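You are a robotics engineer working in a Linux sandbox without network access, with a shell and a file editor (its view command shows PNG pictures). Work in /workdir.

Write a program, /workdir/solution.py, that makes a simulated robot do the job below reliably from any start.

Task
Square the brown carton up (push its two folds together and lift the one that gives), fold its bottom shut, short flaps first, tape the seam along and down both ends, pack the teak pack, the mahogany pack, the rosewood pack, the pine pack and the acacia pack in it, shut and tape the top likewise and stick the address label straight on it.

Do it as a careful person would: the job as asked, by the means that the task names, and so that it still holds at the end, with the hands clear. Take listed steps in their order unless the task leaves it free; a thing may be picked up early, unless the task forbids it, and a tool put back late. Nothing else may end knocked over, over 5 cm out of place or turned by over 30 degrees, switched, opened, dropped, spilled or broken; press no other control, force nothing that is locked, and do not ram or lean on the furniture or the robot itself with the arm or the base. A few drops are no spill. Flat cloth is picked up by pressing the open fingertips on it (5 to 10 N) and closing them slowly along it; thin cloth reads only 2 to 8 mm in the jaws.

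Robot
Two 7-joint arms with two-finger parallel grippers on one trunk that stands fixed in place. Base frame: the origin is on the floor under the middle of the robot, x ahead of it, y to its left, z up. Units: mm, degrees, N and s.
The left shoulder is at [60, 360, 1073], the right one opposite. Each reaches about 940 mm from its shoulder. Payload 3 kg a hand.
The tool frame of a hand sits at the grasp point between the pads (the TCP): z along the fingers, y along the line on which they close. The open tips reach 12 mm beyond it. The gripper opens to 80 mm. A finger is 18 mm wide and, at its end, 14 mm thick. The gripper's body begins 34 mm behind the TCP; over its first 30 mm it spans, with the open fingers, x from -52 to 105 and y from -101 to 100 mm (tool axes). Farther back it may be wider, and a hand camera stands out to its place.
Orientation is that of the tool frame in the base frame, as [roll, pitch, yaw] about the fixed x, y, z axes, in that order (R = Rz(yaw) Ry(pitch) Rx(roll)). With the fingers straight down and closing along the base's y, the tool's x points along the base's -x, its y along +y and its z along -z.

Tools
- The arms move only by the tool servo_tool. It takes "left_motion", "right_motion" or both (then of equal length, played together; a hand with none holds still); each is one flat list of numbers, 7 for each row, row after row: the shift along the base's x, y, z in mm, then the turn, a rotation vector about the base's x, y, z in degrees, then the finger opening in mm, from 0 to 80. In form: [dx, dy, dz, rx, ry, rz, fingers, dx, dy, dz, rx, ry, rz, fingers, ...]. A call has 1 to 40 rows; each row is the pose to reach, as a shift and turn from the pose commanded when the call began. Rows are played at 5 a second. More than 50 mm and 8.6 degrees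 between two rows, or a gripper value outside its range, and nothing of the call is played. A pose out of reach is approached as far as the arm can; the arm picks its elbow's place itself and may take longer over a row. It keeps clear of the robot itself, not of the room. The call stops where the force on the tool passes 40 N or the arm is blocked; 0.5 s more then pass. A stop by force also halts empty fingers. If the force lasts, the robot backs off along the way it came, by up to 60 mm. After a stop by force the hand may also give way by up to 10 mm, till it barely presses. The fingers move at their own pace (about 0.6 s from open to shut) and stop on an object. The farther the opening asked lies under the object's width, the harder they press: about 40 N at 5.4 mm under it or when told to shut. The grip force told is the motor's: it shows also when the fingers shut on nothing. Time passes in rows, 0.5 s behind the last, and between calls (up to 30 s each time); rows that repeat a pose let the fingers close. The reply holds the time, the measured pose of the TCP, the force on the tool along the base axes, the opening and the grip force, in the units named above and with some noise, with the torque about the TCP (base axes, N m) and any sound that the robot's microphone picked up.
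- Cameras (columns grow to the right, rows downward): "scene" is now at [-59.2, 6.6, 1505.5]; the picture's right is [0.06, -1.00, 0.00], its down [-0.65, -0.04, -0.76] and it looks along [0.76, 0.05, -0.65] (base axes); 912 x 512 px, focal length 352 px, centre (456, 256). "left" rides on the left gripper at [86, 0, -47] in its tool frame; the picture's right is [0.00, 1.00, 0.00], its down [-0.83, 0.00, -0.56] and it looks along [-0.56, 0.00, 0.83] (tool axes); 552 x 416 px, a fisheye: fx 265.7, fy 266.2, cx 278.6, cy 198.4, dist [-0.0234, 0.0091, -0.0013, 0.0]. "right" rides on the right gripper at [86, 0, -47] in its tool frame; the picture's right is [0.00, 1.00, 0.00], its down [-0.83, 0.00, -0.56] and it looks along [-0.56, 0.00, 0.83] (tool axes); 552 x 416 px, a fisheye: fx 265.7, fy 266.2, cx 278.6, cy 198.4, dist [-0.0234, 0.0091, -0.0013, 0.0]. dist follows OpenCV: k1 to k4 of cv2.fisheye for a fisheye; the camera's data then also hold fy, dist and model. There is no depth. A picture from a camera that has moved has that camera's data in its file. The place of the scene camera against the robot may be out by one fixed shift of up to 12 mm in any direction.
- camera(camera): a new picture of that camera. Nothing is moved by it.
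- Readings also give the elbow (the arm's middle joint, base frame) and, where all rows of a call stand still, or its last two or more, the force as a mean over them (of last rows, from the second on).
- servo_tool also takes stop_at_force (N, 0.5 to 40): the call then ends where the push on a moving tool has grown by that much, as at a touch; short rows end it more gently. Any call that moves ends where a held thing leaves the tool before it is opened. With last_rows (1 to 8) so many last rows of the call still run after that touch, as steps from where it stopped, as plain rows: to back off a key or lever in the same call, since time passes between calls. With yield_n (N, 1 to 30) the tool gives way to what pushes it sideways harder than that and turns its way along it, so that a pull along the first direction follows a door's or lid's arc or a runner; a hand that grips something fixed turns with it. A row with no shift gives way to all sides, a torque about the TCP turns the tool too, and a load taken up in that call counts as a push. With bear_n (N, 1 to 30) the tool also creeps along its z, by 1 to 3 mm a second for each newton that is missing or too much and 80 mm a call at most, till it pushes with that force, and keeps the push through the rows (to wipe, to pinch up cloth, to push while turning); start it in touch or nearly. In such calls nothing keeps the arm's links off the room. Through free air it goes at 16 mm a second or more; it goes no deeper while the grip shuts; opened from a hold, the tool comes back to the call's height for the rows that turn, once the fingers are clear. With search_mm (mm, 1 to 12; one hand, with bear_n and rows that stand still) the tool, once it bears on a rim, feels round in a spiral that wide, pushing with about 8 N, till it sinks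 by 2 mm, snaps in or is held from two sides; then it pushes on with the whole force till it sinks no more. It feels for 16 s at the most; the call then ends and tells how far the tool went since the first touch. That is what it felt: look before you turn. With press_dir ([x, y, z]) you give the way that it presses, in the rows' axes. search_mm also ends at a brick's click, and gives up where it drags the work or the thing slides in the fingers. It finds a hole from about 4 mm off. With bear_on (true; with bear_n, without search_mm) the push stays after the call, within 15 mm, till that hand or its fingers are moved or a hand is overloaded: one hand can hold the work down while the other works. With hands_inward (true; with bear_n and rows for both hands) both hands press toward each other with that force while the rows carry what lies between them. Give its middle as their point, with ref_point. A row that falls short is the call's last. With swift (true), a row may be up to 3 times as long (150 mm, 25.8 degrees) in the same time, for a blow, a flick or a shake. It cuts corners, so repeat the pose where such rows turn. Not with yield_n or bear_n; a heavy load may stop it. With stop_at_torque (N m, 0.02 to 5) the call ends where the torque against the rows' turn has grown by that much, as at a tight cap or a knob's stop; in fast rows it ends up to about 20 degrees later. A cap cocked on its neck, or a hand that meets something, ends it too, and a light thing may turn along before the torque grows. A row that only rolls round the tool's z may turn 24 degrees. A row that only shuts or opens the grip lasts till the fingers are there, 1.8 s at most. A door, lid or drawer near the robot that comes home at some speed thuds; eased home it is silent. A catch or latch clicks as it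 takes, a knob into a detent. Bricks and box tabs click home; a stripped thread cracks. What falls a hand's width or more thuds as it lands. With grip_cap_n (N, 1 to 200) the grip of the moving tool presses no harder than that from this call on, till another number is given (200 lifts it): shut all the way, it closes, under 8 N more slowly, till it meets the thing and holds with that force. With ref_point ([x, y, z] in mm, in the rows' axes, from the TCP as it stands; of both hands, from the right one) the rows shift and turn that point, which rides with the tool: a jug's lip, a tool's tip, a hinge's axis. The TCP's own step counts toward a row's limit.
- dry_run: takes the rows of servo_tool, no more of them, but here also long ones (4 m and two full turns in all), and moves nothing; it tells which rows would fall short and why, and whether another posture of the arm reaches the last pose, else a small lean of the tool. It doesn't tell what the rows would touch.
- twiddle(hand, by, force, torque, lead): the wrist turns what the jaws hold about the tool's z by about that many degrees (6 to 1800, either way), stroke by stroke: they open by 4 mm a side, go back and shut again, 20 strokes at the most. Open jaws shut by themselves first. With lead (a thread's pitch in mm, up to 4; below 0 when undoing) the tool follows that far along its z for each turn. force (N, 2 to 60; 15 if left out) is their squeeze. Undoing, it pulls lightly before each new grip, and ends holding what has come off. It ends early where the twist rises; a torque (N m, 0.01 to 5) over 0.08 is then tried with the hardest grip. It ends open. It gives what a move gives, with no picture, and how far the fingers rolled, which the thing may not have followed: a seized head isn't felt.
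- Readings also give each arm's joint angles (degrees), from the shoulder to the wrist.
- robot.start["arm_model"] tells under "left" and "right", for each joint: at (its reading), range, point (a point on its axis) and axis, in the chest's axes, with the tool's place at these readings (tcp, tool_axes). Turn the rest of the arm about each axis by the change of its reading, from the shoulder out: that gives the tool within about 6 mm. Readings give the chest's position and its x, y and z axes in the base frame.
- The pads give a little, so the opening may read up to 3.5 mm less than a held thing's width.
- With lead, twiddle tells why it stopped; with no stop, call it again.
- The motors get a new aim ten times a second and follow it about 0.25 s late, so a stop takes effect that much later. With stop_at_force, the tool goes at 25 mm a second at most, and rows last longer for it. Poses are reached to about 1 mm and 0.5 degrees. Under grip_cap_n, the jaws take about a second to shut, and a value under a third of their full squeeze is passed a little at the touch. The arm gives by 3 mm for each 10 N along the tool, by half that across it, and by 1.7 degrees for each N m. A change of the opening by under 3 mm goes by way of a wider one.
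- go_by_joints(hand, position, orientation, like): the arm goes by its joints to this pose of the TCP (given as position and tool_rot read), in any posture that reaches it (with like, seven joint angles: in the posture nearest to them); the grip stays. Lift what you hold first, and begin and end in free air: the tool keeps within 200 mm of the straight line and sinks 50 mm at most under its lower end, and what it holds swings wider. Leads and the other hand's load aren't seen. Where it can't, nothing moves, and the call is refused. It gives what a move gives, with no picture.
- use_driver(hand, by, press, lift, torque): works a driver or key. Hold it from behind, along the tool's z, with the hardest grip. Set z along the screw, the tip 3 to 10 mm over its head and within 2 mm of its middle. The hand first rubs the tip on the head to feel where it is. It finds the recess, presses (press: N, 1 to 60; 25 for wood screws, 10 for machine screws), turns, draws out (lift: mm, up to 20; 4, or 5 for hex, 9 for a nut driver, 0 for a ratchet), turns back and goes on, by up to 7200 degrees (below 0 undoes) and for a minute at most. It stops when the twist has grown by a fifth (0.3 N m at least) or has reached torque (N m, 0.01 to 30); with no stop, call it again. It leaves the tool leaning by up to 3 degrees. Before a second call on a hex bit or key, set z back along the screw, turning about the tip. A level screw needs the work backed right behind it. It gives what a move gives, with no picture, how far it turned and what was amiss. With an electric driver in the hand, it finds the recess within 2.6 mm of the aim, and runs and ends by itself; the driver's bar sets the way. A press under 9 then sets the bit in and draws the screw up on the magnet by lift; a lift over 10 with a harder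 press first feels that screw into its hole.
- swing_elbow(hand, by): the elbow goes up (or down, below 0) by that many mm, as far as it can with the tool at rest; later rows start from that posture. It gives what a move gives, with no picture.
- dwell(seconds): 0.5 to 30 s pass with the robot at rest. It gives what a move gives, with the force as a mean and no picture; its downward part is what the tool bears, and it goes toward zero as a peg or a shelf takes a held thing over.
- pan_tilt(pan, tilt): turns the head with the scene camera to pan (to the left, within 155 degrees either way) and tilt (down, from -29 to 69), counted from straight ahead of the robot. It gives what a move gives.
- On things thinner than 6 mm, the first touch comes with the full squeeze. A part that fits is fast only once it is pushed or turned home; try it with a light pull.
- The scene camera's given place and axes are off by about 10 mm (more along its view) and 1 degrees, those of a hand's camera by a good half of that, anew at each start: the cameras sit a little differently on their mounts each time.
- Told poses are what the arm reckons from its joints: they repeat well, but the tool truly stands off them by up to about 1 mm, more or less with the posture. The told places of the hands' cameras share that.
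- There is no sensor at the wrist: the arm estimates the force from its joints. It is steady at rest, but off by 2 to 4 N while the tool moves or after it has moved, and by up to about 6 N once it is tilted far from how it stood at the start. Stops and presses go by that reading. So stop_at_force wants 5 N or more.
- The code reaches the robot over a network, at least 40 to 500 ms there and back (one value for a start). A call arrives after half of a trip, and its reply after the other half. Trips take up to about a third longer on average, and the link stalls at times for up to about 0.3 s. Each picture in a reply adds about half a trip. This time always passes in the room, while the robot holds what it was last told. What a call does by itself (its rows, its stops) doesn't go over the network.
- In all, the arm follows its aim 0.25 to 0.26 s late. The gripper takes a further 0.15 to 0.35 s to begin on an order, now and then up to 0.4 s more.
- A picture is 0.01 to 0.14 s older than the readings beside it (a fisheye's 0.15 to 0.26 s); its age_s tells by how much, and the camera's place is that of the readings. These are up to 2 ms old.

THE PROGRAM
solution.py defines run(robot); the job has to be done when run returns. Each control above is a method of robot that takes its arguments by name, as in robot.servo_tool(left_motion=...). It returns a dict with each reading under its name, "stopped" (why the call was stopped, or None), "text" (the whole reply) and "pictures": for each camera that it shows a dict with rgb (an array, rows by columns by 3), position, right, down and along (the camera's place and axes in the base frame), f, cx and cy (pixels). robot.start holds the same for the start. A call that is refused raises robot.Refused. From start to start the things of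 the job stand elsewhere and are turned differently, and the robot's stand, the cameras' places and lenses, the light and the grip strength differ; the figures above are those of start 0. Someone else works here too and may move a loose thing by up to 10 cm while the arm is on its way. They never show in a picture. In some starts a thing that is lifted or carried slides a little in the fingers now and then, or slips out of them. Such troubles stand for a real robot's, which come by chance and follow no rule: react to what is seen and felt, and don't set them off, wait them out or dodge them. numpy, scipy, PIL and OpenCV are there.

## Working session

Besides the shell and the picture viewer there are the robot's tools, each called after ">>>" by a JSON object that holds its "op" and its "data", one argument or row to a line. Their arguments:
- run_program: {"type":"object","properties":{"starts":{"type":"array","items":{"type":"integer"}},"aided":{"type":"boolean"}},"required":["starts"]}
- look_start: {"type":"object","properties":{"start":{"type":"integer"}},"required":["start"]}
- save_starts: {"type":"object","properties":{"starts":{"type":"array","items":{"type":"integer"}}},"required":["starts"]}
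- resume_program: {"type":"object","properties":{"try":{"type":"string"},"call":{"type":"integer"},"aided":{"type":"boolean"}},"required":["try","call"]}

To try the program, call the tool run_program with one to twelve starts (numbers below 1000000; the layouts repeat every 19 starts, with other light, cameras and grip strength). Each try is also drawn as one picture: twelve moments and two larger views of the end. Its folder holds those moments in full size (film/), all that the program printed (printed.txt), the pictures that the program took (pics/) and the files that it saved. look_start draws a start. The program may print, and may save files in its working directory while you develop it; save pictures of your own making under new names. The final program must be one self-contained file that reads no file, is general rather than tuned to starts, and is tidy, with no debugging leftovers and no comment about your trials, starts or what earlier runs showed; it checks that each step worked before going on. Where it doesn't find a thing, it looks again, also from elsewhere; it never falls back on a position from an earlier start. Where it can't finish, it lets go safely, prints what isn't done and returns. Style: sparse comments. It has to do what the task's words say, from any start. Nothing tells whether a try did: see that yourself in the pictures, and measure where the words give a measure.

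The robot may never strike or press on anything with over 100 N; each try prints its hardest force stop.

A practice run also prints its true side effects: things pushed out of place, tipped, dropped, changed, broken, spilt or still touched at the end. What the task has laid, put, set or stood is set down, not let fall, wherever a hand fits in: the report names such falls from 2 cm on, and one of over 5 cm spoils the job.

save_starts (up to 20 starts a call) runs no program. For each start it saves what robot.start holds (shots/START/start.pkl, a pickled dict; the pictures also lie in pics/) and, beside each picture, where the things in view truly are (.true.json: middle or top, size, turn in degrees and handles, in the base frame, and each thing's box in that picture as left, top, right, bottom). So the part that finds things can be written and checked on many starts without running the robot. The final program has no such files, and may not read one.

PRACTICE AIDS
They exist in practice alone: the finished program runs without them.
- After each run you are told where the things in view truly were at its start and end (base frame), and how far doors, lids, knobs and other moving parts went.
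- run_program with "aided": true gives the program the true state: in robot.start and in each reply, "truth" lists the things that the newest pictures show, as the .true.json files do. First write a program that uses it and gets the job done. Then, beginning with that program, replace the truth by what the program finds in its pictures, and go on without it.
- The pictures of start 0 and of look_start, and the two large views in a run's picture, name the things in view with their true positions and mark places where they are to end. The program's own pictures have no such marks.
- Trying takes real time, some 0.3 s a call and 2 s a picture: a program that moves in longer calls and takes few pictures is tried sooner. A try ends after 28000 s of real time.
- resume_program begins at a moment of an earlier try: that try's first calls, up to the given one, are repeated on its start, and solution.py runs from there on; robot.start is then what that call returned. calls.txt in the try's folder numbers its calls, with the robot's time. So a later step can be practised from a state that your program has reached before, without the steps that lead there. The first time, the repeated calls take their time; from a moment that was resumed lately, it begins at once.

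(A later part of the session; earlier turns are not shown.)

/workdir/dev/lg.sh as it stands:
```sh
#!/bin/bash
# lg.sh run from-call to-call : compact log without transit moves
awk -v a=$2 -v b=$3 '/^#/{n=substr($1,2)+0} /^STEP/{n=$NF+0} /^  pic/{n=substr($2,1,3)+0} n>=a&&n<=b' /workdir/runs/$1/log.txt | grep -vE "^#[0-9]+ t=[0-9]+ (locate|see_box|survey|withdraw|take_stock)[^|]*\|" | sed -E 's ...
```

>>> {"op": "run_program", "data": {
  "starts": [494,495,496,498,501,503,504,505,507,508,510,512],
  "aided": false
}}

```text
start 494: the program ran to its end; ended at 1464 s after 739 calls; force stops 0; side effects: none; picture: runs/072_start494/film.png
truly, at the start (base frame, mm): teak pack middle [670.0, 475.0, 754.0], turned -128.0 degrees; brown carton inside top [681.0, 104.0, 828.0], turned -101.0 degrees; mahogany pack middle [655.0, 333.0, 754.0], turned -122.0 degrees; rosewood pack middle [792.0, 330.0, 754.0], turned -28.0 degrees; pine pack middle [915.0, 256.0, 754.0], turned -137.0 degrees; acacia pack middle [804.0, 466.0, 754.0], turned 158.0 degrees; address label middle [842.0, -448.0, 815.0], turned -98.0 degrees; brown carton back wall middle [693.0, -72.0, 752.0], turned to 178.0 degrees (shut 90.0, open 0.0); brown carton back bottom flap middle [600.0, -54.0, 752.0], turned to 0.0 degrees (shut 90.0, open 0.0); brown carton right bottom flap middle [598.0, -89.0, 745.0], turned to -0.0 degrees (shut 90.0, open 0.0); brown carton back top flap middle [785.0, -89.0, 752.0], turned to 0.0 degrees (shut 90.0, open 0.0); red tape gun middle [739.0, -276.0, 769.0], turned -7.0 degrees; brown carton left bottom flap middle [643.0, 147.0, 749.0], turned to 0.0 degrees (shut 90.0, open 0.0); brown carton front bottom flap middle [632.0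, 113.0, 742.0], turned to 0.0 degrees (shut 90.0, open 0.0); brown carton front top flap middle [817.0, 78.0, 742.0], turned to 0.0 degrees (shut 90.0, open 0.0); brown carton left wall middle [731.0, 130.0, 749.0], turned to 2.0 degrees (shut 90.0, open 0.0)
truly, at the end (base frame, mm): brown carton middle [690.0, -106.0, 792.0], turned -176.0 degrees; address label middle [680.0, -63.0, 845.0], turned -86.0 degrees
truly, parts that move: brown carton back wall turns from 90 (shut) to 0 (open) degrees: 178 at the start, 45.6 to 178 on the way, 90.5 at the end; brown carton back bottom flap turns from 90 (shut) to 0 (open) degrees: 0 at the start, 0 to 90.4 on the way, 90 at the end; brown carton right bottom flap turns from 90 (shut) to 0 (open) degrees: -0 at the start, -0 to 154.2 on the way, 89.7 at the end; brown carton back top flap turns from 90 (shut) to 0 (open) degrees: 0 at the start, -1.6 to 90.3 on the way, 90.1 at the end; brown carton left bottom flap turns from 90 (shut) to 0 (open) degrees: 0 at the start, 0 to 154.3 on the way, 89.7 at the end; brown carton front bottom flap turns from 90 (shut) to 0 (open) degrees: 0 at the start, -0.1 to 90.4 on the way, 90 at the end; brown carton front top flap turns from 90 (shut) to 0 (open) degrees: 0 at the start, -0.3 to 90.3 on the way, 90.1 at the end; brown carton left wall turns from 90 (shut) to 0 (open) degrees: 2 at the start, 2 to 134.4 on the way, 89.5 at the end
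The carton is packed, taped and labelled.

start 495: the program ran to its end; ended at 1488 s after 811 calls; force stops 0; side effects: none; picture: runs/072_start495/film.png
truly, at the start (base frame, mm): brown carton middle [659.0, 211.0, 742.0], turned -75.0 degrees; teak pack middle [600.0, 557.0, 754.0], turned -100.0 degrees; brown carton inside top [616.0, 199.0, 828.0], turned -75.0 degrees; mahogany pack middle [616.0, 440.0, 754.0], turned 13.0 degrees; rosewood pack middle [752.0, 439.0, 754.0], turned -128.0 degrees; pine pack middle [943.0, 470.0, 754.0], turned -6.0 degrees; acacia pack middle [826.0, 591.0, 754.0], turned -131.0 degrees; address label middle [768.0, -362.0, 815.0], turned -61.0 degrees; brown carton back bottom flap middle [611.0, 23.0, 752.0], turned to 0.0 degrees (shut 90.0, open 0.0); brown carton back wall middle [702.0, 46.0, 752.0], turned to 178.0 degrees (shut 90.0, open 0.0); brown carton back top flap middle [793.0, 70.0, 752.0], turned to 0.0 degrees (shut 90.0, open 0.0); brown carton front bottom flap middle [569.0, 187.0, 742.0], turned to 0.0 degrees (shut 90.0, open 0.0); red tape gun middle [811.0, -135.0, 769.0], turned 2.0 degrees; brown carton left bottom flap middle [563.0, 222.0, 749.0], turned to 0.0 degrees (shut 90.0, open 0.0); brown carton left wall middle [650.0, 245.0, 749.0], turned to 2.0 degrees (shut 90.0, open 0.0); brown carton front top flap middle [750.0, 234.0, 742.0], turned to 0.0 degrees (shut 90.0, open 0.0)
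truly, at the end (base frame, mm): brown carton middle [683.0, -26.0, 792.0], turned -176.0 degrees; address label middle [652.0, 13.0, 845.0], turned 96.0 degrees
truly, parts that move: brown carton back bottom flap turns from 90 (shut) to 0 (open) degrees: 0 at the start, 0 to 90.4 on the way, 90 at the end; brown carton back wall turns from 90 (shut) to 0 (open) degrees: 178 at the start, 45.8 to 178 on the way, 90.7 at the end; brown carton back top flap turns from 90 (shut) to 0 (open) degrees: 0 at the start, -1.6 to 90.3 on the way, 90.1 at the end; brown carton front bottom flap turns from 90 (shut) to 0 (open) degrees: 0 at the start, -0.3 to 90.4 on the way, 90 at the end; brown carton left bottom flap turns from 90 (shut) to 0 (open) degrees: 0 at the start, 0 to 153.4 on the way, 89.7 at the end; brown carton left wall turns from 90 (shut) to 0 (open) degrees: 2 at the start, 2 to 134.2 on the way, 89.3 at the end; brown carton front top flap turns from 90 (shut) to 0 (open) degrees: 0 at the start, -0.2 to 90.3 on the way, 90.1 at the end; brown carton left top flap turns from 90 (shut) to 0 (open) degrees: 0 at the start, -0.2 to 142 on the way, 89.9 at the end
t=288 #144 tape: stopped in row 1 (right hand): the held thing left the tool; the comma
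t=1269 #698 tape: stopped in row 1 (right hand): the held thing left the tool; the comma
The carton is packed, taped and labelled.

start 496: the program ran to its end; ended at 1436 s after 913 calls; force stops 0; side effects: none; picture: runs/072_start496/film.png
truly, at the start (base frame, mm): brown carton middle [722.0, 126.0, 742.0], turned -96.0 degrees; teak pack middle [594.0, 321.0, 754.0], turned 5.0 degrees; brown carton inside top [678.0, 131.0, 828.0], turned -96.0 degrees; mahogany pack middle [711.0, 325.0, 754.0], turned 96.0 degrees; rosewood pack middle [800.0, 383.0, 754.0], turned 102.0 degrees; pine pack middle [903.0, 399.0, 754.0], turned -100.0 degrees; acacia pack middle [626.0, 454.0, 754.0], turned 85.0 degrees; address label middle [669.0, -447.0, 815.0], turned -70.0 degrees; brown carton back bottom flap middle [611.0, -32.0, 752.0], turned to 0.0 degrees (shut 90.0, open 0.0); brown carton right bottom flap middle [611.0, -68.0, 745.0], turned to -0.0 degrees (shut 90.0, open 0.0); brown carton back wall middle [704.0, -42.0, 752.0], turned to 178.0 degrees (shut 90.0, open 0.0); brown carton back top flap middle [797.0, -53.0, 752.0], turned to 0.0 degrees (shut 90.0, open 0.0); brown carton front bottom flap middle [629.0, 137.0, 742.0], turned to 0.0 degrees (shut 90.0, open 0.0); brown carton left bottom flap middle [637.0, 171.0, 749.0], turned to 0.0 degrees (shut 90.0, open 0.0); brown carton left wall middle [726.0, 161.0, 749.0], turned to 2.0 degrees (shut 90.0, open 0.0); red tape gun middle [748.0, -261.0, 769.0], turned 3.0 degrees
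truly, at the end (base frame, mm): brown carton middle [683.0, -87.0, 792.0], turned -176.0 degrees; address label middle [441.0, -506.0, 1050.0], turned -1.0 degrees; label feeder middle [693.0, -439.0, 777.0], turned -70.0 degrees
truly, parts that move: brown carton back bottom flap turns from 90 (shut) to 0 (open) degrees: 0 at the start, 0 to 90.4 on the way, 90 at the end; brown carton right bottom flap turns from 90 (shut) to 0 (open) degrees: -0 at the start, -0 to 152.6 on the way, 89.7 at the end; brown carton back wall turns from 90 (shut) to 0 (open) degrees: 178 at the start, 45.6 to 178 on the way, 90.2 at the end; brown carton back top flap turns from 90 (shut) to 0 (open) degrees: 0 at the start, -1.5 to 90.3 on the way, 90.2 at the end; brown carton front bottom flap turns from 90 (shut) to 0 (open) degrees: 0 at the start, -0.1 to 90.4 on the way, 90 at the end; brown carton left bottom flap turns from 90 (shut) to 0 (open) degrees: 0 at the start, 0 to 155.4 on the way, 89.7 at the end; brown carton left wall turns from 90 (shut) to 0 (open) degrees: 2 at the start, 2 to 134.4 on the way, 89.8 at the end; brown carton right wall turns from 90 (shut) to 0 (open) degrees: 2 at the start, 2 to 134.4 on the way, 89.8 at the end
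t=422 #246 tape: stopped in row 6 (right hand): the held thing left the tool; the comma
t=1298 #808 label: the label isn't straight on the carton
t=1335 #838 label: a pose is out of reach
t=1360 #856 label: a pose is out of reach
t=1382 #873 label: a pose is out of reach
t=1403 #890 label: a pose is out of reach
t=1427 #907 label: a pose is out of reach
Stopped: a pose is out of reach. Not done: stick the label on; put the tape gun back

start 498: the program ran to its end; ended at 1488 s after 848 calls; force stops 1, the hardest at 40 N; side effects: none; picture: runs/072_start498/film.png
truly, at the start (base frame, mm): teak pack middle [635.0, 435.0, 754.0], turned -131.0 degrees; brown carton inside top [676.0, 36.0, 828.0], turned -106.0 degrees; mahogany pack middle [619.0, 256.0, 754.0], turned 59.0 degrees; rosewood pack middle [776.0, 222.0, 754.0], turned 5.0 degrees; pine pack middle [868.0, 345.0, 754.0], turned 70.0 degrees; acacia pack middle [741.0, 386.0, 754.0], turned 91.0 degrees; address label middle [762.0, -547.0, 815.0], turned -122.0 degrees; brown carton back bottom flap middle [581.0, -113.0, 752.0], turned to 0.0 degrees (shut 90.0, open 0.0); brown carton right bottom flap middle [575.0, -148.0, 745.0], turned to -0.0 degrees (shut 90.0, open 0.0); brown carton front bottom flap middle [629.0, 50.0, 742.0], turned to 0.0 degrees (shut 90.0, open 0.0); brown carton back wall middle [671.0, -140.0, 752.0], turned to 178.0 degrees (shut 90.0, open 0.0); brown carton left bottom flap middle [643.0, 82.0, 749.0], turned to 0.0 degrees (shut 90.0, open 0.0); brown carton left wall middle [729.0, 57.0, 749.0], turned to 2.0 degrees (shut 90.0, open 0.0); brown carton back top flap middle [761.0, -166.0, 752.0], turned to 0.0 degrees (shut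 90.0, open 0.0); brown carton front top flap middle [809.0, -3.0, 742.0], turned to 0.0 degrees (shut 90.0, open 0.0); brown carton left top flap middle [815.0, 31.0, 749.0], turned to 0.0 degrees (shut 90.0, open 0.0)
truly, at the end (base frame, mm): brown carton middle [695.0, -106.0, 792.0], turned -175.0 degrees; address label middle [691.0, -63.0, 845.0], turned -86.0 degrees
truly, parts that move: brown carton back bottom flap turns from 90 (shut) to 0 (open) degrees: 0 at the start, 0 to 90.3 on the way, 90 at the end; brown carton right bottom flap turns from 90 (shut) to 0 (open) degrees: -0 at the start, -0 to 153.3 on the way, 89.7 at the end; brown carton front bottom flap turns from 90 (shut) to 0 (open) degrees: 0 at the start, -0.4 to 90.4 on the way, 90 at the end; brown carton back wall turns from 90 (shut) to 0 (open) degrees: 178 at the start, 45.5 to 178 on the way, 91 at the end; brown carton left bottom flap turns from 90 (shut) to 0 (open) degrees: 0 at the start, 0 to 154.6 on the way, 89.7 at the end; brown carton left wall turns from 90 (shut) to 0 (open) degrees: 2 at the start, 2 to 134.5 on the way, 89 at the end; brown carton back top flap turns from 90 (shut) to 0 (open) degrees: 0 at the start, -1.6 to 90.3 on the way, 90.2 at the end; brown carton front top flap turns from 90 (shut) to 0 (open) degrees: 0 at the start, -0.4 to 90.3 on the way, 90.1 at the end
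t=288 #147 tape: stopped in row 1 (right hand): the held thing left the tool; the comma
t=323 #173 tape: stopped in row 2 (right hand): the force on the tool passed its limit 
t=1128 #648 tape: stopped in row 6 (right hand): the held thing left the tool; the comma
The carton is packed, taped and labelled.

start 501: the program ran to its end; ended at 1402 s after 762 calls; force stops 0; side effects: none; picture: runs/072_start501/film.png
truly, at the start (base frame, mm): brown carton middle [670.0, 198.0, 742.0], turned -69.0 degrees; teak pack middle [601.0, 392.0, 754.0], turned 168.0 degrees; brown carton inside top [628.0, 182.0, 828.0], turned -69.0 degrees; mahogany pack middle [785.0, 446.0, 754.0], turned -104.0 degrees; rosewood pack middle [922.0, 576.0, 754.0], turned 91.0 degrees; pine pack middle [898.0, 431.0, 754.0], turned 161.0 degrees; acacia pack middle [760.0, 574.0, 754.0], turned -173.0 degrees; address label middle [803.0, -354.0, 815.0], turned -91.0 degrees; brown carton back bottom flap middle [642.0, 6.0, 752.0], turned to 0.0 degrees (shut 90.0, open 0.0); brown carton right bottom flap middle [658.0, -26.0, 745.0], turned to -0.0 degrees (shut 90.0, open 0.0); brown carton front bottom flap middle [582.0, 165.0, 742.0], turned to 0.0 degrees (shut 90.0, open 0.0); brown carton left bottom flap middle [574.0, 199.0, 749.0], turned to 0.0 degrees (shut 90.0, open 0.0); brown carton back wall middle [730.0, 39.0, 752.0], turned to 178.0 degrees (shut 90.0, open 0.0)
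truly, at the end (base frame, mm): brown carton middle [688.0, -46.0, 792.0], turned -176.0 degrees; address label middle [654.0, -6.0, 845.0], turned -86.0 degrees
truly, parts that move: brown carton back bottom flap turns from 90 (shut) to 0 (open) degrees: 0 at the start, 0 to 90.4 on the way, 90 at the end; brown carton right bottom flap turns from 90 (shut) to 0 (open) degrees: -0 at the start, -0 to 153.5 on the way, 89.7 at the end; brown carton front bottom flap turns from 90 (shut) to 0 (open) degrees: 0 at the start, -0.1 to 90.4 on the way, 90 at the end; brown carton left bottom flap turns from 90 (shut) to 0 (open) degrees: 0 at the start, 0 to 152.4 on the way, 89.7 at the end; brown carton back wall turns from 90 (shut) to 0 (open) degrees: 178 at the start, 45.8 to 178 on the way, 90.3 at the end; brown carton left top flap turns from 90 (shut) to 0 (open) degrees: 0 at the start, -0.2 to 142 on the way, 89.9 at the end; brown carton left wall turns from 90 (shut) to 0 (open) degrees: 2 at the start, 2 to 134.2 on the way, 89.7 at the end; brown carton front top flap turns from 90 (shut) to 0 (open) degrees: 0 at the start, -0.1 to 90.3 on the way, 90.1 at the end
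The carton is packed, taped and labelled.

start 503: the program ran to its end; ended at 1586 s after 812 calls; force stops 0; side effects: none; picture: runs/072_start503/film.png
truly, at the start (base frame, mm): brown carton middle [670.0, 78.0, 742.0], turned -75.0 degrees; teak pack middle [672.0, 445.0, 754.0], turned 30.0 degrees; brown carton inside top [627.0, 66.0, 828.0], turned -75.0 degrees; mahogany pack middle [612.0, 311.0, 754.0], turned -68.0 degrees; rosewood pack middle [846.0, 200.0, 754.0], turned -99.0 degrees; pine pack middle [939.0, 395.0, 754.0], turned 67.0 degrees; acacia pack middle [776.0, 380.0, 754.0], turned 73.0 degrees; address label middle [703.0, -440.0, 815.0], turned -76.0 degrees; brown carton back wall middle [714.0, -86.0, 752.0], turned to 178.0 degrees (shut 90.0, open 0.0); brown carton back bottom flap middle [623.0, -111.0, 752.0], turned to 0.0 degrees (shut 90.0, open 0.0); brown carton back top flap middle [805.0, -62.0, 752.0], turned to 0.0 degrees (shut 90.0, open 0.0); red tape gun middle [755.0, -256.0, 769.0], turned -2.0 degrees; brown carton front bottom flap middle [580.0, 54.0, 742.0], turned to 0.0 degrees (shut 90.0, open 0.0); brown carton left bottom flap middle [574.0, 89.0, 749.0], turned to 0.0 degrees (shut 90.0, open 0.0); brown carton left wall middle [661.0, 112.0, 749.0], turned to 2.0 degrees (shut 90.0, open 0.0); brown carton front top flap middle [761.0, 102.0, 742.0], turned to 0.0 degrees (shut 90.0, open 0.0)
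truly, at the end (base frame, mm): brown carton middle [690.0, -97.0, 792.0], turned -174.0 degrees; address label middle [690.0, -52.0, 845.0], turned 95.0 degrees; label feeder middle [728.0, -434.0, 777.0], turned -76.0 degrees
truly, parts that move: brown carton back wall turns from 90 (shut) to 0 (open) degrees: 178 at the start, 45.4 to 178 on the way, 90.3 at the end; brown carton back bottom flap turns from 90 (shut) to 0 (open) degrees: 0 at the start, 0 to 90.4 on the way, 90 at the end; brown carton back top flap turns from 90 (shut) to 0 (open) degrees: 0 at the start, -1.5 to 90.3 on the way, 90.1 at the end; brown carton front bottom flap turns from 90 (shut) to 0 (open) degrees: 0 at the start, -0.1 to 90.4 on the way, 90 at the end; brown carton left bottom flap turns from 90 (shut) to 0 (open) degrees: 0 at the start, 0 to 152.8 on the way, 89.7 at the end; brown carton left wall turns from 90 (shut) to 0 (open) degrees: 2 at the start, 2 to 134.6 on the way, 89.7 at the end; brown carton front top flap turns from 90 (shut) to 0 (open) degrees: 0 at the start, -0.4 to 90.3 on the way, 90.1 at the end; brown carton left top flap turns from 90 (shut) to 0 (open) degrees: 0 at the start, -0.4 to 142 on the way, 89.8 at the end
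The carton is packed, taped and labelled.

start 504: the program ran to its end; ended at 1862 s after 968 calls; force stops 0; side effects: none; picture: runs/072_start504/film.png
truly, at the start (base frame, mm): brown carton middle [659.0, 54.0, 742.0], turned -85.0 degrees; teak pack middle [621.0, 258.0, 754.0], turned 57.0 degrees; brown carton inside top [615.0, 50.0, 828.0], turned -85.0 degrees; mahogany pack middle [859.0, 233.0, 754.0], turned 117.0 degrees; rosewood pack middle [889.0, 369.0, 754.0], turned 131.0 degrees; pine pack middle [882.0, -46.0, 754.0], turned 58.0 degrees; acacia pack middle [605.0, 427.0, 754.0], turned 75.0 degrees; address label middle [688.0, -508.0, 815.0], turned -82.0 degrees; brown carton back bottom flap middle [580.0, -123.0, 752.0], turned to 0.0 degrees (shut 90.0, open 0.0); brown carton right bottom flap middle [587.0, -158.0, 745.0], turned to -0.0 degrees (shut 90.0, open 0.0); brown carton back wall middle [673.0, -115.0, 752.0], turned to 178.0 degrees (shut 90.0, open 0.0); brown carton left bottom flap middle [567.0, 82.0, 749.0], turned to 0.0 degrees (shut 90.0, open 0.0); brown carton front bottom flap middle [566.0, 46.0, 742.0], turned to 0.0 degrees (shut 90.0, open 0.0); brown carton left wall middle [656.0, 89.0, 749.0], turned to 2.0 degrees (shut 90.0, open 0.0); brown carton back top flap middle [767.0, -108.0, 752.0], turned to 0.0 degrees (shut 90.0, open 0.0); brown carton left top flap middle [746.0, 96.0, 749.0], turned to 0.0 degrees (shut 90.0, open 0.0)
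truly, at the end (base frame, mm): brown carton middle [685.0, -106.0, 792.0], turned -176.0 degrees; address label middle [685.0, -64.0, 845.0], turned 95.0 degrees; label feeder middle [714.0, -504.0, 777.0], turned -82.0 degrees
truly, parts that move: brown carton back bottom flap turns from 90 (shut) to 0 (open) degrees: 0 at the start, 0 to 90.3 on the way, 90 at the end; brown carton right bottom flap turns from 90 (shut) to 0 (open) degrees: -0 at the start, -0 to 152.3 on the way, 89.7 at the end; brown carton back wall turns from 90 (shut) to 0 (open) degrees: 178 at the start, 45.6 to 178 on the way, 90.9 at the end; brown carton left bottom flap turns from 90 (shut) to 0 (open) degrees: 0 at the start, 0 to 153.4 on the way, 89.7 at the end; brown carton front bottom flap turns from 90 (shut) to 0 (open) degrees: 0 at the start, -0.3 to 90.3 on the way, 90 at the end; brown carton left wall turns from 90 (shut) to 0 (open) degrees: 2 at the start, 2 to 134.4 on the way, 89.1 at the end; brown carton back top flap turns from 90 (shut) to 0 (open) degrees: 0 at the start, -1.9 to 90.3 on the way, 90.1 at the end; brown carton left top flap turns from 90 (shut) to 0 (open) degrees: 0 at the start, -0.2 to 142 on the way, 89.8 at the end
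t=533 #262 tape: stopped in row 7 (right hand): the held thing left the tool; the comma
t=1146 #599 pack: stopped in row 5 (right hand): the held thing left the tool; the comma
t=1208 #636 pack: stopped in row 4 (right hand): the held thing left the tool; the comma
The carton is packed, taped and labelled.

start 505: the program ran to its end; ended at 1607 s after 895 calls; force stops 1, the hardest at 40 N; side effects: none; picture: runs/072_start505/film.png
truly, at the start (base frame, mm): brown carton middle [719.0, -96.0, 742.0], turned -110.0 degrees; teak pack middle [910.0, 169.0, 754.0], turned -152.0 degrees; brown carton inside top [677.0, -80.0, 828.0], turned -110.0 degrees; mahogany pack middle [682.0, 279.0, 754.0], turned -151.0 degrees; rosewood pack middle [745.0, 131.0, 754.0], turned 154.0 degrees; pine pack middle [914.0, -123.0, 754.0], turned -96.0 degrees; acacia pack middle [879.0, 298.0, 754.0], turned -28.0 degrees; address label middle [661.0, -645.0, 815.0], turned -74.0 degrees; brown carton back bottom flap middle [572.0, -223.0, 752.0], turned to 0.0 degrees (shut 90.0, open 0.0); brown carton right bottom flap middle [563.0, -257.0, 745.0], turned to -0.0 degrees (shut 90.0, open 0.0); face veneer middle [607.0, 704.0, 759.0], turned -91.0 degrees; brown carton back wall middle [660.0, -255.0, 752.0], turned to 178.0 degrees (shut 90.0, open 0.0); core veneer middle [689.0, 705.0, 759.0], turned -89.0 degrees; brown carton front bottom flap middle [631.0, -63.0, 742.0], turned to 0.0 degrees (shut 90.0, open 0.0); brown carton back top flap middle [748.0, -288.0, 752.0], turned to 0.0 degrees (shut 90.0, open 0.0); brown carton left bottom flap middle [647.0, -32.0, 749.0], turned to 0.0 degrees (shut 90.0, open 0.0)
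truly, at the end (base frame, mm): brown carton middle [679.0, -106.0, 792.0], turned -175.0 degrees; address label middle [681.0, -59.0, 845.0], turned 95.0 degrees; label feeder middle [686.0, -638.0, 777.0], turned -74.0 degrees; face veneer middle [607.0, 704.0, 759.0], turned -91.0 degrees
truly, parts that move: brown carton back bottom flap turns from 90 (shut) to 0 (open) degrees: 0 at the start, 0 to 90.4 on the way, 90 at the end; brown carton right bottom flap turns from 90 (shut) to 0 (open) degrees: -0 at the start, -0 to 153.2 on the way, 89.7 at the end; brown carton back wall turns from 90 (shut) to 0 (open) degrees: 178 at the start, 45.9 to 178 on the way, 90.8 at the end; brown carton front bottom flap turns from 90 (shut) to 0 (open) degrees: 0 at the start, -0.2 to 90.4 on the way, 90 at the end; brown carton back top flap turns from 90 (shut) to 0 (open) degrees: 0 at the start, -2.6 to 90.3 on the way, 90.1 at the end; brown carton left bottom flap turns from 90 (shut) to 0 (open) degrees: 0 at the start, 0 to 155.8 on the way, 89.7 at the end; brown carton left wall turns from 90 (shut) to 0 (open) degrees: 2 at the start, 2 to 134.1 on the way, 89.2 at the end; brown carton right wall turns from 90 (shut) to 0 (open) degrees: 2 at the start, 2 to 134.1 on the way, 89.3 at the end
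t=1014 #581 pack: stopped in row 11 (left hand): the force on the tool passed its limit 
The carton is packed, taped and labelled.

start 507: the program ran to its end; ended at 1090 s after 672 calls; force stops 0; side effects: none; picture: runs/072_start507/film.png
truly, at the start (base frame, mm): brown carton middle [730.0, 215.0, 742.0], turned -90.0 degrees; teak pack middle [592.0, 481.0, 754.0], turned 45.0 degrees; brown carton inside top [685.0, 215.0, 828.0], turned -90.0 degrees; mahogany pack middle [929.0, 425.0, 754.0], turned -86.0 degrees; rosewood pack middle [718.0, 420.0, 754.0], turned 122.0 degrees; pine pack middle [942.0, 312.0, 754.0], turned -87.0 degrees; acacia pack middle [678.0, 602.0, 754.0], turned -125.0 degrees; address label middle [725.0, -315.0, 815.0], turned -90.0 degrees; brown carton back bottom flap middle [636.0, 45.0, 752.0], turned to 0.0 degrees (shut 90.0, open 0.0); brown carton right bottom flap middle [640.0, 10.0, 745.0], turned to -0.0 degrees (shut 90.0, open 0.0); brown carton left bottom flap middle [640.0, 250.0, 749.0], turned to 0.0 degrees (shut 90.0, open 0.0); brown carton back wall middle [730.0, 45.0, 752.0], turned to 178.0 degrees (shut 90.0, open 0.0); brown carton front bottom flap middle [636.0, 215.0, 742.0], turned to 0.0 degrees (shut 90.0, open 0.0); brown carton left wall middle [730.0, 250.0, 749.0], turned to 2.0 degrees (shut 90.0, open 0.0); red tape gun middle [744.0, -163.0, 769.0], turned 5.0 degrees
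truly, at the end (base frame, mm): brown carton middle [594.0, 108.0, 792.0], turned 86.0 degrees; teak pack middle [700.0, 8.0, 761.0], turned -3.0 degrees; mahogany pack middle [711.0, 198.0, 761.0], turned -2.0 degrees; pine pack middle [967.0, 387.0, 754.0], turned -87.0 degrees; acacia pack middle [678.0, 602.0, 754.0], turned -125.0 degrees; address label middle [725.0, -315.0, 815.0], turned -90.0 degrees; brown carton right top flap middle [689.0, 223.0, 882.0], turned to 1.5 degrees (shut 90.0, open 0.0)
truly, parts that move: brown carton back bottom flap turns from 90 (shut) to 0 (open) degrees: 0 at the start, 0 to 90.3 on the way, 90 at the end; brown carton right bottom flap turns from 90 (shut) to 0 (open) degrees: -0 at the start, -0 to 150.4 on the way, 89.8 at the end; brown carton left bottom flap turns from 90 (shut) to 0 (open) degrees: 0 at the start, 0 to 153.4 on the way, 89.8 at the end; brown carton back wall turns from 90 (shut) to 0 (open) degrees: 178 at the start, 45.6 to 178 on the way, 91 at the end; brown carton front bottom flap turns from 90 (shut) to 0 (open) degrees: 0 at the start, -0.2 to 90.3 on the way, 90 at the end; brown carton left wall turns from 90 (shut) to 0 (open) degrees: 2 at the start, 2 to 134.4 on the way, 89 at the end; brown carton back top flap turns from 90 (shut) to 0 (open) degrees: 0 at the start, -1.5 to 1.1 on the way, -1.5 at the end; brown carton right wall turns from 90 (shut) to 0 (open) degrees: 2 at the start, 2 to 92.3 on the way, 89 at the end
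t=288 #159 tape: stopped in row 1 (right hand): the held thing left the tool; the comma
t=852 #525 pack: stopped in row 7 (left hand): the arm was blocked; the commanded pose 
t=921 #567 pack: a pose is out of reach
t=961 #592 pack: a pose is out of reach
t=1000 #617 pack: a pose is out of reach
t=1040 #642 pack: a pose is out of reach
t=1079 #667 pack: a pose is out of reach
Stopped: a pose is out of reach. Not done: pack the pine pack; pack the acacia pack; bring the carton to the middle; fold the top's short flaps; turn the carton; fold the top's long flaps; tape the top's seam and one end; turn the carton round; tape the top's other end; stick the label on; put the tape gun back

start 508: the program ran to its end; ended at 1433 s after 819 calls; force stops 0; side effects: none; picture: runs/072_start508/film.png
truly, at the start (base frame, mm): brown carton middle [677.0, -6.0, 742.0], turned -92.0 degrees; teak pack middle [602.0, 220.0, 754.0], turned -108.0 degrees; brown carton inside top [632.0, -4.0, 828.0], turned -92.0 degrees; mahogany pack middle [740.0, 256.0, 754.0], turned -113.0 degrees; rosewood pack middle [925.0, 171.0, 754.0], turned 72.0 degrees; pine pack middle [873.0, 297.0, 754.0], turned -81.0 degrees; acacia pack middle [746.0, 436.0, 754.0], turned 116.0 degrees; address label middle [694.0, -554.0, 815.0], turned -109.0 degrees; brown carton back bottom flap middle [578.0, -172.0, 752.0], turned to 0.0 degrees (shut 90.0, open 0.0); brown carton back wall middle [672.0, -175.0, 752.0], turned to 178.0 degrees (shut 90.0, open 0.0); brown carton back top flap middle [766.0, -178.0, 752.0], turned to 0.0 degrees (shut 90.0, open 0.0); brown carton front bottom flap middle [583.0, -3.0, 742.0], turned to 0.0 degrees (shut 90.0, open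 0.0); brown carton left bottom flap middle [588.0, 32.0, 749.0], turned to 0.0 degrees (shut 90.0, open 0.0); brown carton left wall middle [678.0, 30.0, 749.0], turned to 2.0 degrees (shut 90.0, open 0.0); brown carton front top flap middle [771.0, -8.0, 742.0], turned to 0.0 degrees (shut 90.0, open 0.0); brown carton left top flap middle [768.0, 27.0, 749.0], turned to 0.0 degrees (shut 90.0, open 0.0)
truly, at the end (base frame, mm): brown carton middle [690.0, -106.0, 792.0], turned -176.0 degrees; address label middle [679.0, -65.0, 845.0], turned -86.0 degrees; label feeder middle [718.0, -563.0, 777.0], turned -109.0 degrees
truly, parts that move: brown carton back bottom flap turns from 90 (shut) to 0 (open) degrees: 0 at the start, 0 to 90.4 on the way, 90 at the end; brown carton back wall turns from 90 (shut) to 0 (open) degrees: 178 at the start, 45.7 to 178 on the way, 90.3 at the end; brown carton back top flap turns from 90 (shut) to 0 (open) degrees: 0 at the start, -1.7 to 90.3 on the way, 90.1 at the end; brown carton front bottom flap turns from 90 (shut) to 0 (open) degrees: 0 at the start, 0 to 90.4 on the way, 90 at the end; brown carton left bottom flap turns from 90 (shut) to 0 (open) degrees: 0 at the start, 0 to 156.3 on the way, 89.7 at the end; brown carton left wall turns from 90 (shut) to 0 (open) degrees: 2 at the start, 2 to 134.3 on the way, 89.7 at the end; brown carton front top flap turns from 90 (shut) to 0 (open) degrees: 0 at the start, -0.3 to 90.3 on the way, 90.1 at the end; brown carton left top flap turns from 90 (shut) to 0 (open) degrees: 0 at the start, -0.4 to 142 on the way, 89.9 at the end
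The carton is packed, taped and labelled.

start 510: the program ran to its end; ended at 1326 s after 808 calls; force stops 0; side effects: none; picture: runs/072_start510/film.png
truly, at the start (base frame, mm): teak pack middle [574.0, 236.0, 754.0], turned 117.0 degrees; brown carton inside top [634.0, 38.0, 828.0], turned -99.0 degrees; mahogany pack middle [697.0, 392.0, 754.0], turned 100.0 degrees; rosewood pack middle [833.0, 373.0, 754.0], turned -97.0 degrees; pine pack middle [895.0, 67.0, 754.0], turned 66.0 degrees; acacia pack middle [685.0, 233.0, 754.0], turned -108.0 degrees; address label middle [848.0, -537.0, 815.0], turned -100.0 degrees; brown carton back wall middle [651.0, -137.0, 752.0], turned to 178.0 degrees (shut 90.0, open 0.0); brown carton back bottom flap middle [559.0, -122.0, 752.0], turned to 0.0 degrees (shut 90.0, open 0.0); brown carton back top flap middle [744.0, -151.0, 752.0], turned to 0.0 degrees (shut 90.0, open 0.0); brown carton left bottom flap middle [595.0, 80.0, 749.0], turned to 0.0 degrees (shut 90.0, open 0.0); red tape gun middle [746.0, -345.0, 769.0], turned -10.0 degrees; brown carton front bottom flap middle [585.0, 46.0, 742.0], turned to 0.0 degrees (shut 90.0, open 0.0); brown carton left wall middle [684.0, 66.0, 749.0], turned to 2.0 degrees (shut 90.0, open 0.0); brown carton front top flap middle [771.0, 16.0, 742.0], turned to 0.0 degrees (shut 90.0, open 0.0); brown carton left top flap middle [772.0, 52.0, 749.0], turned to 0.0 degrees (shut 90.0, open 0.0)
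truly, at the end (base frame, mm): brown carton middle [687.0, -106.0, 792.0], turned -175.0 degrees; address label middle [676.0, -64.0, 845.0], turned -85.0 degrees
truly, parts that move: brown carton back wall turns from 90 (shut) to 0 (open) degrees: 178 at the start, 45.7 to 178 on the way, 90.8 at the end; brown carton back bottom flap turns from 90 (shut) to 0 (open) degrees: 0 at the start, 0 to 90.4 on the way, 90 at the end; brown carton back top flap turns from 90 (shut) to 0 (open) degrees: 0 at the start, -1.5 to 90.3 on the way, 90.1 at the end; brown carton left bottom flap turns from 90 (shut) to 0 (open) degrees: 0 at the start, 0 to 151.6 on the way, 89.7 at the end; brown carton front bottom flap turns from 90 (shut) to 0 (open) degrees: 0 at the start, -0.1 to 90.4 on the way, 90 at the end; brown carton left wall turns from 90 (shut) to 0 (open) degrees: 2 at the start, 2 to 134.3 on the way, 89.2 at the end; brown carton front top flap turns from 90 (shut) to 0 (open) degrees: 0 at the start, -0.6 to 90.3 on the way, 90.1 at the end; brown carton left top flap turns from 90 (shut) to 0 (open) degrees: 0 at the start, -0.1 to 142 on the way, 89.9 at the end
The carton is packed, taped and labelled.

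start 512: the program ran to its end; ended at 1398 s after 816 calls; force stops 0; side effects: none; picture: runs/072_start512/film.png
truly, at the start (base frame, mm): teak pack middle [602.0, 391.0, 754.0], turned -112.0 degrees; brown carton inside top [664.0, 132.0, 828.0], turned -103.0 degrees; mahogany pack middle [682.0, 352.0, 754.0], turned -94.0 degrees; rosewood pack middle [773.0, 336.0, 754.0], turned -80.0 degrees; pine pack middle [910.0, 178.0, 754.0], turned 85.0 degrees; acacia pack middle [877.0, 351.0, 754.0], turned 13.0 degrees; address label middle [640.0, -434.0, 815.0], turned -99.0 degrees; brown carton right bottom flap middle [572.0, -57.0, 745.0], turned to -0.0 degrees (shut 90.0, open 0.0); brown carton back bottom flap middle [576.0, -22.0, 752.0], turned to 0.0 degrees (shut 90.0, open 0.0); brown carton back wall middle [668.0, -44.0, 752.0], turned to 178.0 degrees (shut 90.0, open 0.0); brown carton back top flap middle [759.0, -66.0, 752.0], turned to 0.0 degrees (shut 90.0, open 0.0); brown carton left bottom flap middle [628.0, 176.0, 749.0], turned to 0.0 degrees (shut 90.0, open 0.0); red tape gun middle [800.0, -272.0, 769.0], turned 5.0 degrees; label feeder middle [665.0, -438.0, 777.0], turned -99.0 degrees; brown carton front bottom flap middle [616.0, 143.0, 742.0], turned to 0.0 degrees (shut 90.0, open 0.0); brown carton left wall middle [715.0, 156.0, 749.0], turned to 2.0 degrees (shut 90.0, open 0.0)
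truly, at the end (base frame, mm): brown carton middle [692.0, -106.0, 792.0], turned -175.0 degrees; address label middle [676.0, -64.0, 845.0], turned -86.0 degrees; label feeder middle [665.0, -438.0, 777.0], turned -99.0 degrees
truly, parts that move: brown carton right bottom flap turns from 90 (shut) to 0 (open) degrees: -0 at the start, -0 to 154.2 on the way, 89.7 at the end; brown carton back bottom flap turns from 90 (shut) to 0 (open) degrees: 0 at the start, 0 to 90.4 on the way, 90 at the end; brown carton back wall turns from 90 (shut) to 0 (open) degrees: 178 at the start, 45.4 to 178 on the way, 90.9 at the end; brown carton back top flap turns from 90 (shut) to 0 (open) degrees: 0 at the start, -1.5 to 90.3 on the way, 90.2 at the end; brown carton left bottom flap turns from 90 (shut) to 0 (open) degrees: 0 at the start, 0 to 154.5 on the way, 89.7 at the end; brown carton front bottom flap turns from 90 (shut) to 0 (open) degrees: 0 at the start, -0.4 to 90.4 on the way, 90 at the end; brown carton left wall turns from 90 (shut) to 0 (open) degrees: 2 at the start, 2 to 134.6 on the way, 89.1 at the end; brown carton right top flap turns from 90 (shut) to 0 (open) degrees: -0 at the start, -0 to 142 on the way, 89.9 at the end
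The carton is packed, taped and labelled.
```

```bash
cd /workdir/dev; ./lg.sh 072_start496 765 842 220
```

```text
#765 t=1225 tape:1151 | r [696 -255 818] g[0.2 0.1 -1.1] F[-1 -2 -4] 21.8/21
#766 t=1227 put_gun:1014 | r [696 -255 784] g[0.5 -0 -1 ] F[-0 -1 -4] 21.8/22
#767 t=1229 put_gun:1016 | r [696 -254 770] g[0.5 0.4 0.2] F[-2 -0 -1] 21.8/22
#768 t=1230 put_gun:1017 | r [696 -254 770] g[0.5 0.3 -0.2] F[-0 -1 2] 49.9/0
#769 t=1232 put_gun:1019 | r [696 -255 830] g[0.2 -0.2 -0.3] F[-0 -2 -0] 49.9/0
#770 t=1233 taped:1160 | l [681 58 973] g[-0.3 -0.8 -0.6] F[2 0 -2] 60.1/0 | r [695 -255 953] g[-0.3 -0.2 -0.8] F[-0 0 -1] 49.9/0
#772 t=1238 taped:1160 | l [429 469 1100] g[-0.6 -0.9 -0.2] F[1 1 -1] 80.0/0 | r [518 -13 998] g[0.3 -0.2 -0.6] F[0 -1 -0] 80.0/0
 pic 775r taped:1161 
STEP label () call 775
#777 t=1243 see_carton:694 | l [587 170 1086] g[-0.7 0.1 0.7] F[1 2 -1] 80.0/0 | r [586 -170 1085] g[-0.8 0.8 -0.3] F[0 0 0] 80.0/0
 pic 780l see_carton:695 
 find box/3 x2 score 0.83 fit 0.88 [677.6 -0.7] 4.5
 find label x2 NONE (first shape: score 0.00 fit 0.00) [593.6 -87.7] -90
#783 t=1250 lay_label:1501 | l [430 469 1100] g[-0.3 -1.4 0 ] F[0 2 -1] 80.0/0
 pic 788r locate:681 
 find label/fed x1 score 0.93 fit 1.00 [669.7 -447.3] 20.1
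#789 t=1259 lay_label:1504 | r [592 -477 956] g[0.2 -0.3 -0.7] F[-1 -1 -0] 26.1/0
#791 t=1262 lay_label:1505 | r [594 -477 818] g[0.7 -0.6 -0.8] F[-1 -2 2] 26.1/0
#792 t=1264 lay_label:1506 | r [626 -464 819] g[0.2 0.2 -0.3] F[-1 -2 1] 26.1/0
#793 t=1269 lay_label:1507 | r [627 -464 841] g[-0.1 -0.2 -0 ] F[-1 -2 1] 0.4/22
#794 t=1273 lay_label:1508 | r [605 -472 932] g[-0 -0.2 -0.8] F[-1 -3 1] 0.4/22
#795 t=1275 lay_label:1509 | r [611 -470 1026] g[0.5 -0.6 -0.7] F[0 -0 0] 0.4/21
#797 t=1280 lay_label:1516 | r [635 -47 994] g[0.1 -0.4 -0.5] F[0 1 -1] 0.4/22
#799 t=1282 lay_label:1516 | r [635 -47 982] g[0.2 -0.4 -0.1] F[-1 1 0] 0.4/22
#800 t=1290 lay_label:1517 | r [705 -41 880] g[0.5 -0.2 -0.5] F[-1 0 -1] 0.4/22
#801 t=1293 lay_label:1518 | r [695 -42 921] g[-0.3 -0.4 0.2] F[0 -0 -1] 80.0/0
#802 t=1294 see_carton:694 | l [430 469 1100] g[0.1 -1.1 -0.2] F[1 1 -1] 80.0/0 | r [695 -42 968] g[0 -0.4 -0.3] F[-0 0 -0] 80.0/0
#804 t=1297 see_carton:694 | l [589 169 1085] g[0.1 -1 -0.6] F[1 2 -1] 80.0/0 | r [589 -171 1085] g[0.2 0.5 -0.5] F[0 -1 -0] 80.0/0
 pic 807l see_carton:695 
 find box/3 x2 score 0.75 fit 0.76 [675.4 -1.4] 4.1
 find label x2 NONE (first shape: score 0.24 fit 0.17) [762.4 -85.4] 60
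TROUBLE Trouble("the label isn't straight on the carton")
STEP label () call 815
#818 t=1311 see_carton:694 | l [587 169 1086] g[-0.2 0 0 ] F[1 1 -1] 80.0/0 | r [586 -173 1086] g[-1 -1.2 0.3] F[-0 1 1] 80.0/0
 pic 821l see_carton:695 
 find box/3 x2 score 0.64 fit 0.73 [675.5 -1.4] 4.1
 find label x2 NONE (first shape: score 0.27 fit 0.25) [738.5 -79.4] -15
#824 t=1317 lay_label:1501 | l [430 469 1099] g[0 -1.4 -0.6] F[0 2 0] 80.0/0
 pic 829r locate:681 
 find label x1 NONE (first shape: score 0.35 fit 0.27) [609.7 -549.3] -55
 pic 835l survey:668 
 find label x1 NONE (first shape: score 0.51 fit 0.66) [973 241.7] 0
 pic 836r survey:668 
 find label/fed x1 score 0.63 fit 0.64 [942.2 -128 ] -8.0
 !! a pose is out of reach ['right hand out of reach, approached as far as the arm can: row 10 (row 10: the arm is stretched; short by 24.0 mm and 7.0 degrees)']
TROUBLE OutOfReach('a pose is out of reach')
 !! a pose is out of reach ['right hand out of reach, approached as far as the arm can: row 2 (row 2: the arm is stretched; short by 17.0 mm and 0.0 degrees)']
 !! a pose is out of reach ['right hand out of reach, approached as far as the arm can: row 1 (row 1: the arm is stretched; short by 23.0 mm and 0.0 degrees)']
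```

```bash
cd /workdir/dev; awk '/^#/{n=substr($1,2)+0} /^STEP/{n=$NF+0} /^  pic/{n=substr($2,1,3)+0} n>=495&&n<=570' ../runs/072_start507/log.txt | sed -E 's/ +/ /g' | cut -c1-290
```

```text
#495 t=801 move_pack:1326<pack:1311 | l [718. 421. 796.] g[ 0.3 -0. 0.6] F[-1. -1. 1.] 66.0/0 q[ -5 41 0 100 -1 37 -62]
#496 t=803 move_pack:1327<pack:1311 | l [718. 421. 765.] g[-0.4 0.2 0.1] F[0. 0. 1.] 66.0/0 q[ -6 45 0 99 -1 35 -62]
#497 t=805 move_pack:1328<pack:1311 | l [718. 420. 765.] g[-0.3 -0.3 0.1] F[-1. 2. -1.] 45.5/44 q[ -6 45 0 99 -1 35 -62]
#498 t=807 move_pack:1331<pack:1311 | l [718. 420. 815.] g[ 0.1 -0.5 0.4] F[-2. 1. -2.] 45.5/44 q[ -6 39 1 101 -1 39 -62]
#499 t=808 enter:1342<stow:1348 | l [717. 420. 975.] g[-0.8 -1.1 0. ] F[-0. 1. 0.] 45.5/44 q[ -6 24 1 99 -1 56 -62]
#500 t=810 enter:1342<stow:1348 | l [690. 106. 976.] g[-0.7 -0.9 0.8] F[1. 2. 0.] 45.5/44 q[19 31 2 86 0 67 18]
#502 t=812 enter:1342<stow:1348 | l [691. 108. 956.] g[-0.5 0.1 0.8] F[-0. 0. -0.] 45.5/44 q[19 32 1 88 0 65 18]
#503 t=817 enter:1343<stow:1348 | l [710. 106. 859.] g[-0. -0.2 0.7] F[-2. 1. 0.] 45.3/43 q[20 42 1 87 0 53 18]
#504 t=820 deposit:1372<stow:1357 | l [705. 107. 786.] g[-0.4 0.3 0.2] F[ 0. -1. 0.] 45.3/43 q[20 47 0 91 -1 41 19]
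#505 t=821 deposit:1373<stow:1357 | l [705. 107. 775.] g[-0.4 -0.1 0.7] F[0. 0. 1.] 45.3/44 q[20 48 0 90 -1 40 19]
#506 t=822 deposit:1375<stow:1357 | l [705. 107. 775.] g[-0.3 -0.1 0.8] F[-0. 0. 1.] 58.4/0 q[20 48 0 90 -1 40 19]
#507 t=825 deposit:1379<stow:1357 | l [705. 106. 976.] g[-0.7 -0.2 0.6] F[-1. 0. -1.] 58.4/0 q[20 30 1 89 -1 59 19]
 pic 508l see_inside:1397<arrange:1407 
 find rosewood/28.0 x1 score 0.90 fit 0.87 [705.3 107. ] -2.6
STEP pack ('pine',) call 508
#510 t=829 see_carton:694<see_box:705 | l [ 591. 278. 1086.] g[ 0.3 -0.7 0.6] F[-0. 1. 1.] 80.0/0 q[ 5 -4 1 121 4 59 -57] | r [ 590. -63. 1086.] g[-0.3 -0.9 -0.2] F[-0. 1. -0.] 80.0/0 q[ 13 7 15 107 0 60 -33]
 pic 513l see_carton:695<see_box:705 
 pic 514r see_carton:695<see_box:705 
 find box/85 x2 score 0.46 fit 0.78 [679.6 108.6] 86.9
#516 t=836 see_pack:1284<pack:1305 | r [ 430. -470. 1100.] g[0. 0. 0.2] F[ 0. 1. -0.] 80.0/0 q[-10 -30 -5 143 -2 66 -14]
#518 t=840 locate:680<see_pack:1285 | l [ 804. 321. 1003.] g[-0.7 0.7 0.3] F[ 0. -0. 2.] 80.0/0 q[ 7 40 -7 69 4 70 -2]
 pic 520l locate:681<see_pack:1285 
 find pine/lying x1 score 0.58 fit 0.83 [941.2 313.4] -86.7
#522 t=847 draw_in:1243<pack:1313 | l [850. 319. 985.] g[-0.5 0.4 -0.1] F[-2. -0. 3.] 5.3/0 q[ -15 37 19 94 -35 11 -155]
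#524 t=850 draw_in:1243<pack:1313 | l [850. 318. 984.] g[-0.3 -0.1 0.5] F[0. 1. 1.] 5.3/0 q[ -5 36 8 96 -17 8 -167]
 !! stopped in row 7 (left hand): the arm was blocked; the commanded pose is now the measured one ['stopped in row 7 (left hand): the arm was blocked; the commanded pose is now the measured one']
#525 t=852 draw_in:1244<pack:1313 | l [881. 317. 867.] g[0. 0. 0.] F[-2. 0. 2.] 5.3/0 q[ -2 53 4 84 -17 3 -166]
TROUBLE Trouble('stopped in row 7 (left hand): the arm was blocked; the commanded pose is now the measured one')
#526 t=854 withdraw:627 | l [ 880. 316. 1030.] g[-0.6 -0.6 -0.4] F[-1. 0. 2.] 5.3/0 q[ -6 37 10 86 -14 17 -170]
#527 t=854 withdraw:627 | r [ 430. -470. 1100.] g[0.2 0.3 0. ] F[0. 1. 0.] 80.0/0 q[-10 -30 -5 143 -2 66 -14]
#529 t=861 withdraw:629 | l [ 430. 470. 1100.] g[-0.1 -0.2 -0.3] F[-1. 0. 1.] 80.0/0 q[-20 -30 3 144 2 65 -18]
STEP pack ('pine',) call 530
#533 t=866 see_carton:694<see_box:705 | l [ 591. 278. 1086.] g[ 0.1 -0.6 0.1] F[-1. 1. 1.] 80.0/0 q[ -2 -3 9 121 5 59 -58] | r [ 591. -61. 1086.] g[0.1 0.9 0.6] F[1. 0. 0.] 80.0/0 q[ 15 8 14 107 0 60 -33]
 pic 536l see_carton:695<see_box:705 
 pic 537r see_carton:695<see_box:705 
 find box/85 x2 score 0.46 fit 0.76 [679.6 108.5] 87.1
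#539 t=872 see_pack:1284<pack:1305 | r [ 430. -470. 1100.] g[-0.4 -0.3 0.1] F[ 0. 2. -1.] 80.0/0 q[-10 -30 -5 144 -2 66 -14]
#541 t=876 locate:680<see_pack:1285 | l [ 804. 321. 1003.] g[-1. 0.5 0.1] F[ 2. 1. -0.] 80.0/0 q[ 1 40 1 68 0 70 0]
 pic 543l locate:681<see_pack:1285 
 find pine/lying x1 score 0.60 fit 0.83 [941.3 313.2] -87.1
#545 t=884 draw_in:1243<pack:1313 | l [850. 318. 985.] g[-0. -0.3 -0.2] F[-3. 1. 3.] 6.0/0 q[ -18 38 22 93 -44 11 -147]
#547 t=886 draw_in:1243<pack:1313 | l [850. 318. 983.] g[-0.2 -0.3 -0.1] F[ 1. -1. 2.] 6.0/0 q[ -13 37 16 94 -35 9 -153]
#548 t=888 draw_in:1244<pack:1313 | l [925. 314. 808.] g[ 0.1 -0.1 -0.1] F[-2. 2. 2.] 6.0/0 q[ -7 71 13 59 -37 10 -156]
#549 t=891 draw_in:1245<pack:1313 | l [940. 313. 779.] g[-0.1 0.1 0.1] F[-1. -0. 2.] 6.0/0 q[ -6 81 16 46 -35 14 -161]
#550 t=894 draw_in:1246<pack:1313 | l [827. 346. 779.] g[-0.1 0.2 -0.3] F[-0. -0. 2.] 6.0/0 q[ 0 58 -6 90 -42 -12 -139]
#551 t=897 draw_in:1247<pack:1313 | l [806. 347. 982.] g[-0.7 -0.3 -0.5] F[-1. -1. 2.] 6.0/0 q[ -19 31 18 106 -38 4 -152]
#553 t=903 locate:680<see_pack:1285 | l [ 804. 346. 1003.] g[ 0.3 -0.1 0.1] F[-1. -0. -0.] 80.0/0 q[ 17 42 -24 69 17 71 -7]
 pic 555l locate:681<see_pack:1285 
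 find pine/lying x1 score 0.63 fit 0.87 [966.2 387.1] -87.0
#556 t=906 locate:680<see_pack:1285 | l [ 806. 381. 1002.] g[ 0.4 -0.9 -0.6] F[-2. -0. 0.] 80.0/0 q[ 6 41 -12 68 8 71 -3]
 pic 558l locate:681<see_pack:1285 
 find pine/lying x1 score 0.63 fit 0.88 [966.4 388.4] -87.0
#559 t=908 locate:680<see_pack:1285 | l [ 806. 383. 1003.] g[ 0.1 -0.4 0. ] F[0. 0. 0.] 80.0/0 q[ 6 41 -12 68 8 71 -3]
 pic 561l locate:681<see_pack:1285 
 find pine/lying x1 score 0.62 fit 0.89 [966.1 388.2] -86.7
#563 t=915 draw_in:1243<pack:1313 | l [875. 386. 985.] g[ 0.3 0.1 -0.2] F[1. 1. 0.] 5.1/0 q[ -16 41 14 88 -31 10 -157]
#565 t=917 draw_in:1243<pack:1313 | l [875. 386. 982.] g[ 0.4 0.1 -0.6] F[ 1. -0. 2.] 5.1/0 q[ -15 41 14 88 -31 10 -157]
#566 t=919 draw_in:1244<pack:1313 | l [949. 388. 807.] g[-0.6 0.1 -0.6] F[-1. 1. 2.] 5.1/0 q[ -9 79 13 46 -28 14 -165]
 !! a pose is out of reach ['left hand out of reach, approached as far as the arm can: row 6 (row 6: the arm is stretched; short by 5.0 mm and 0.0 degrees)']
#567 t=921 draw_in:1245<pack:1313 | l [959. 387. 795.] g[0. 0. 0.] F[-0. -0. 2.] 5.1/0 q[ -3 88 4 29 -6 20 -177]
TROUBLE OutOfReach('a pose is out of reach')
#568 t=924 withdraw:627 | l [ 959. 388. 1029.] g[ 0.2 0.7 -0.6] F[-0. 0. 0.] 5.1/0 q[ -3 55 3 55 -5 27 -177]
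#569 t=924 withdraw:627 | r [ 430. -470. 1100.] g[0. 0.2 0.3] F[-0. 0. -1.] 80.0/0 q[-10 -30 -5 143 -3 66 -14]
```

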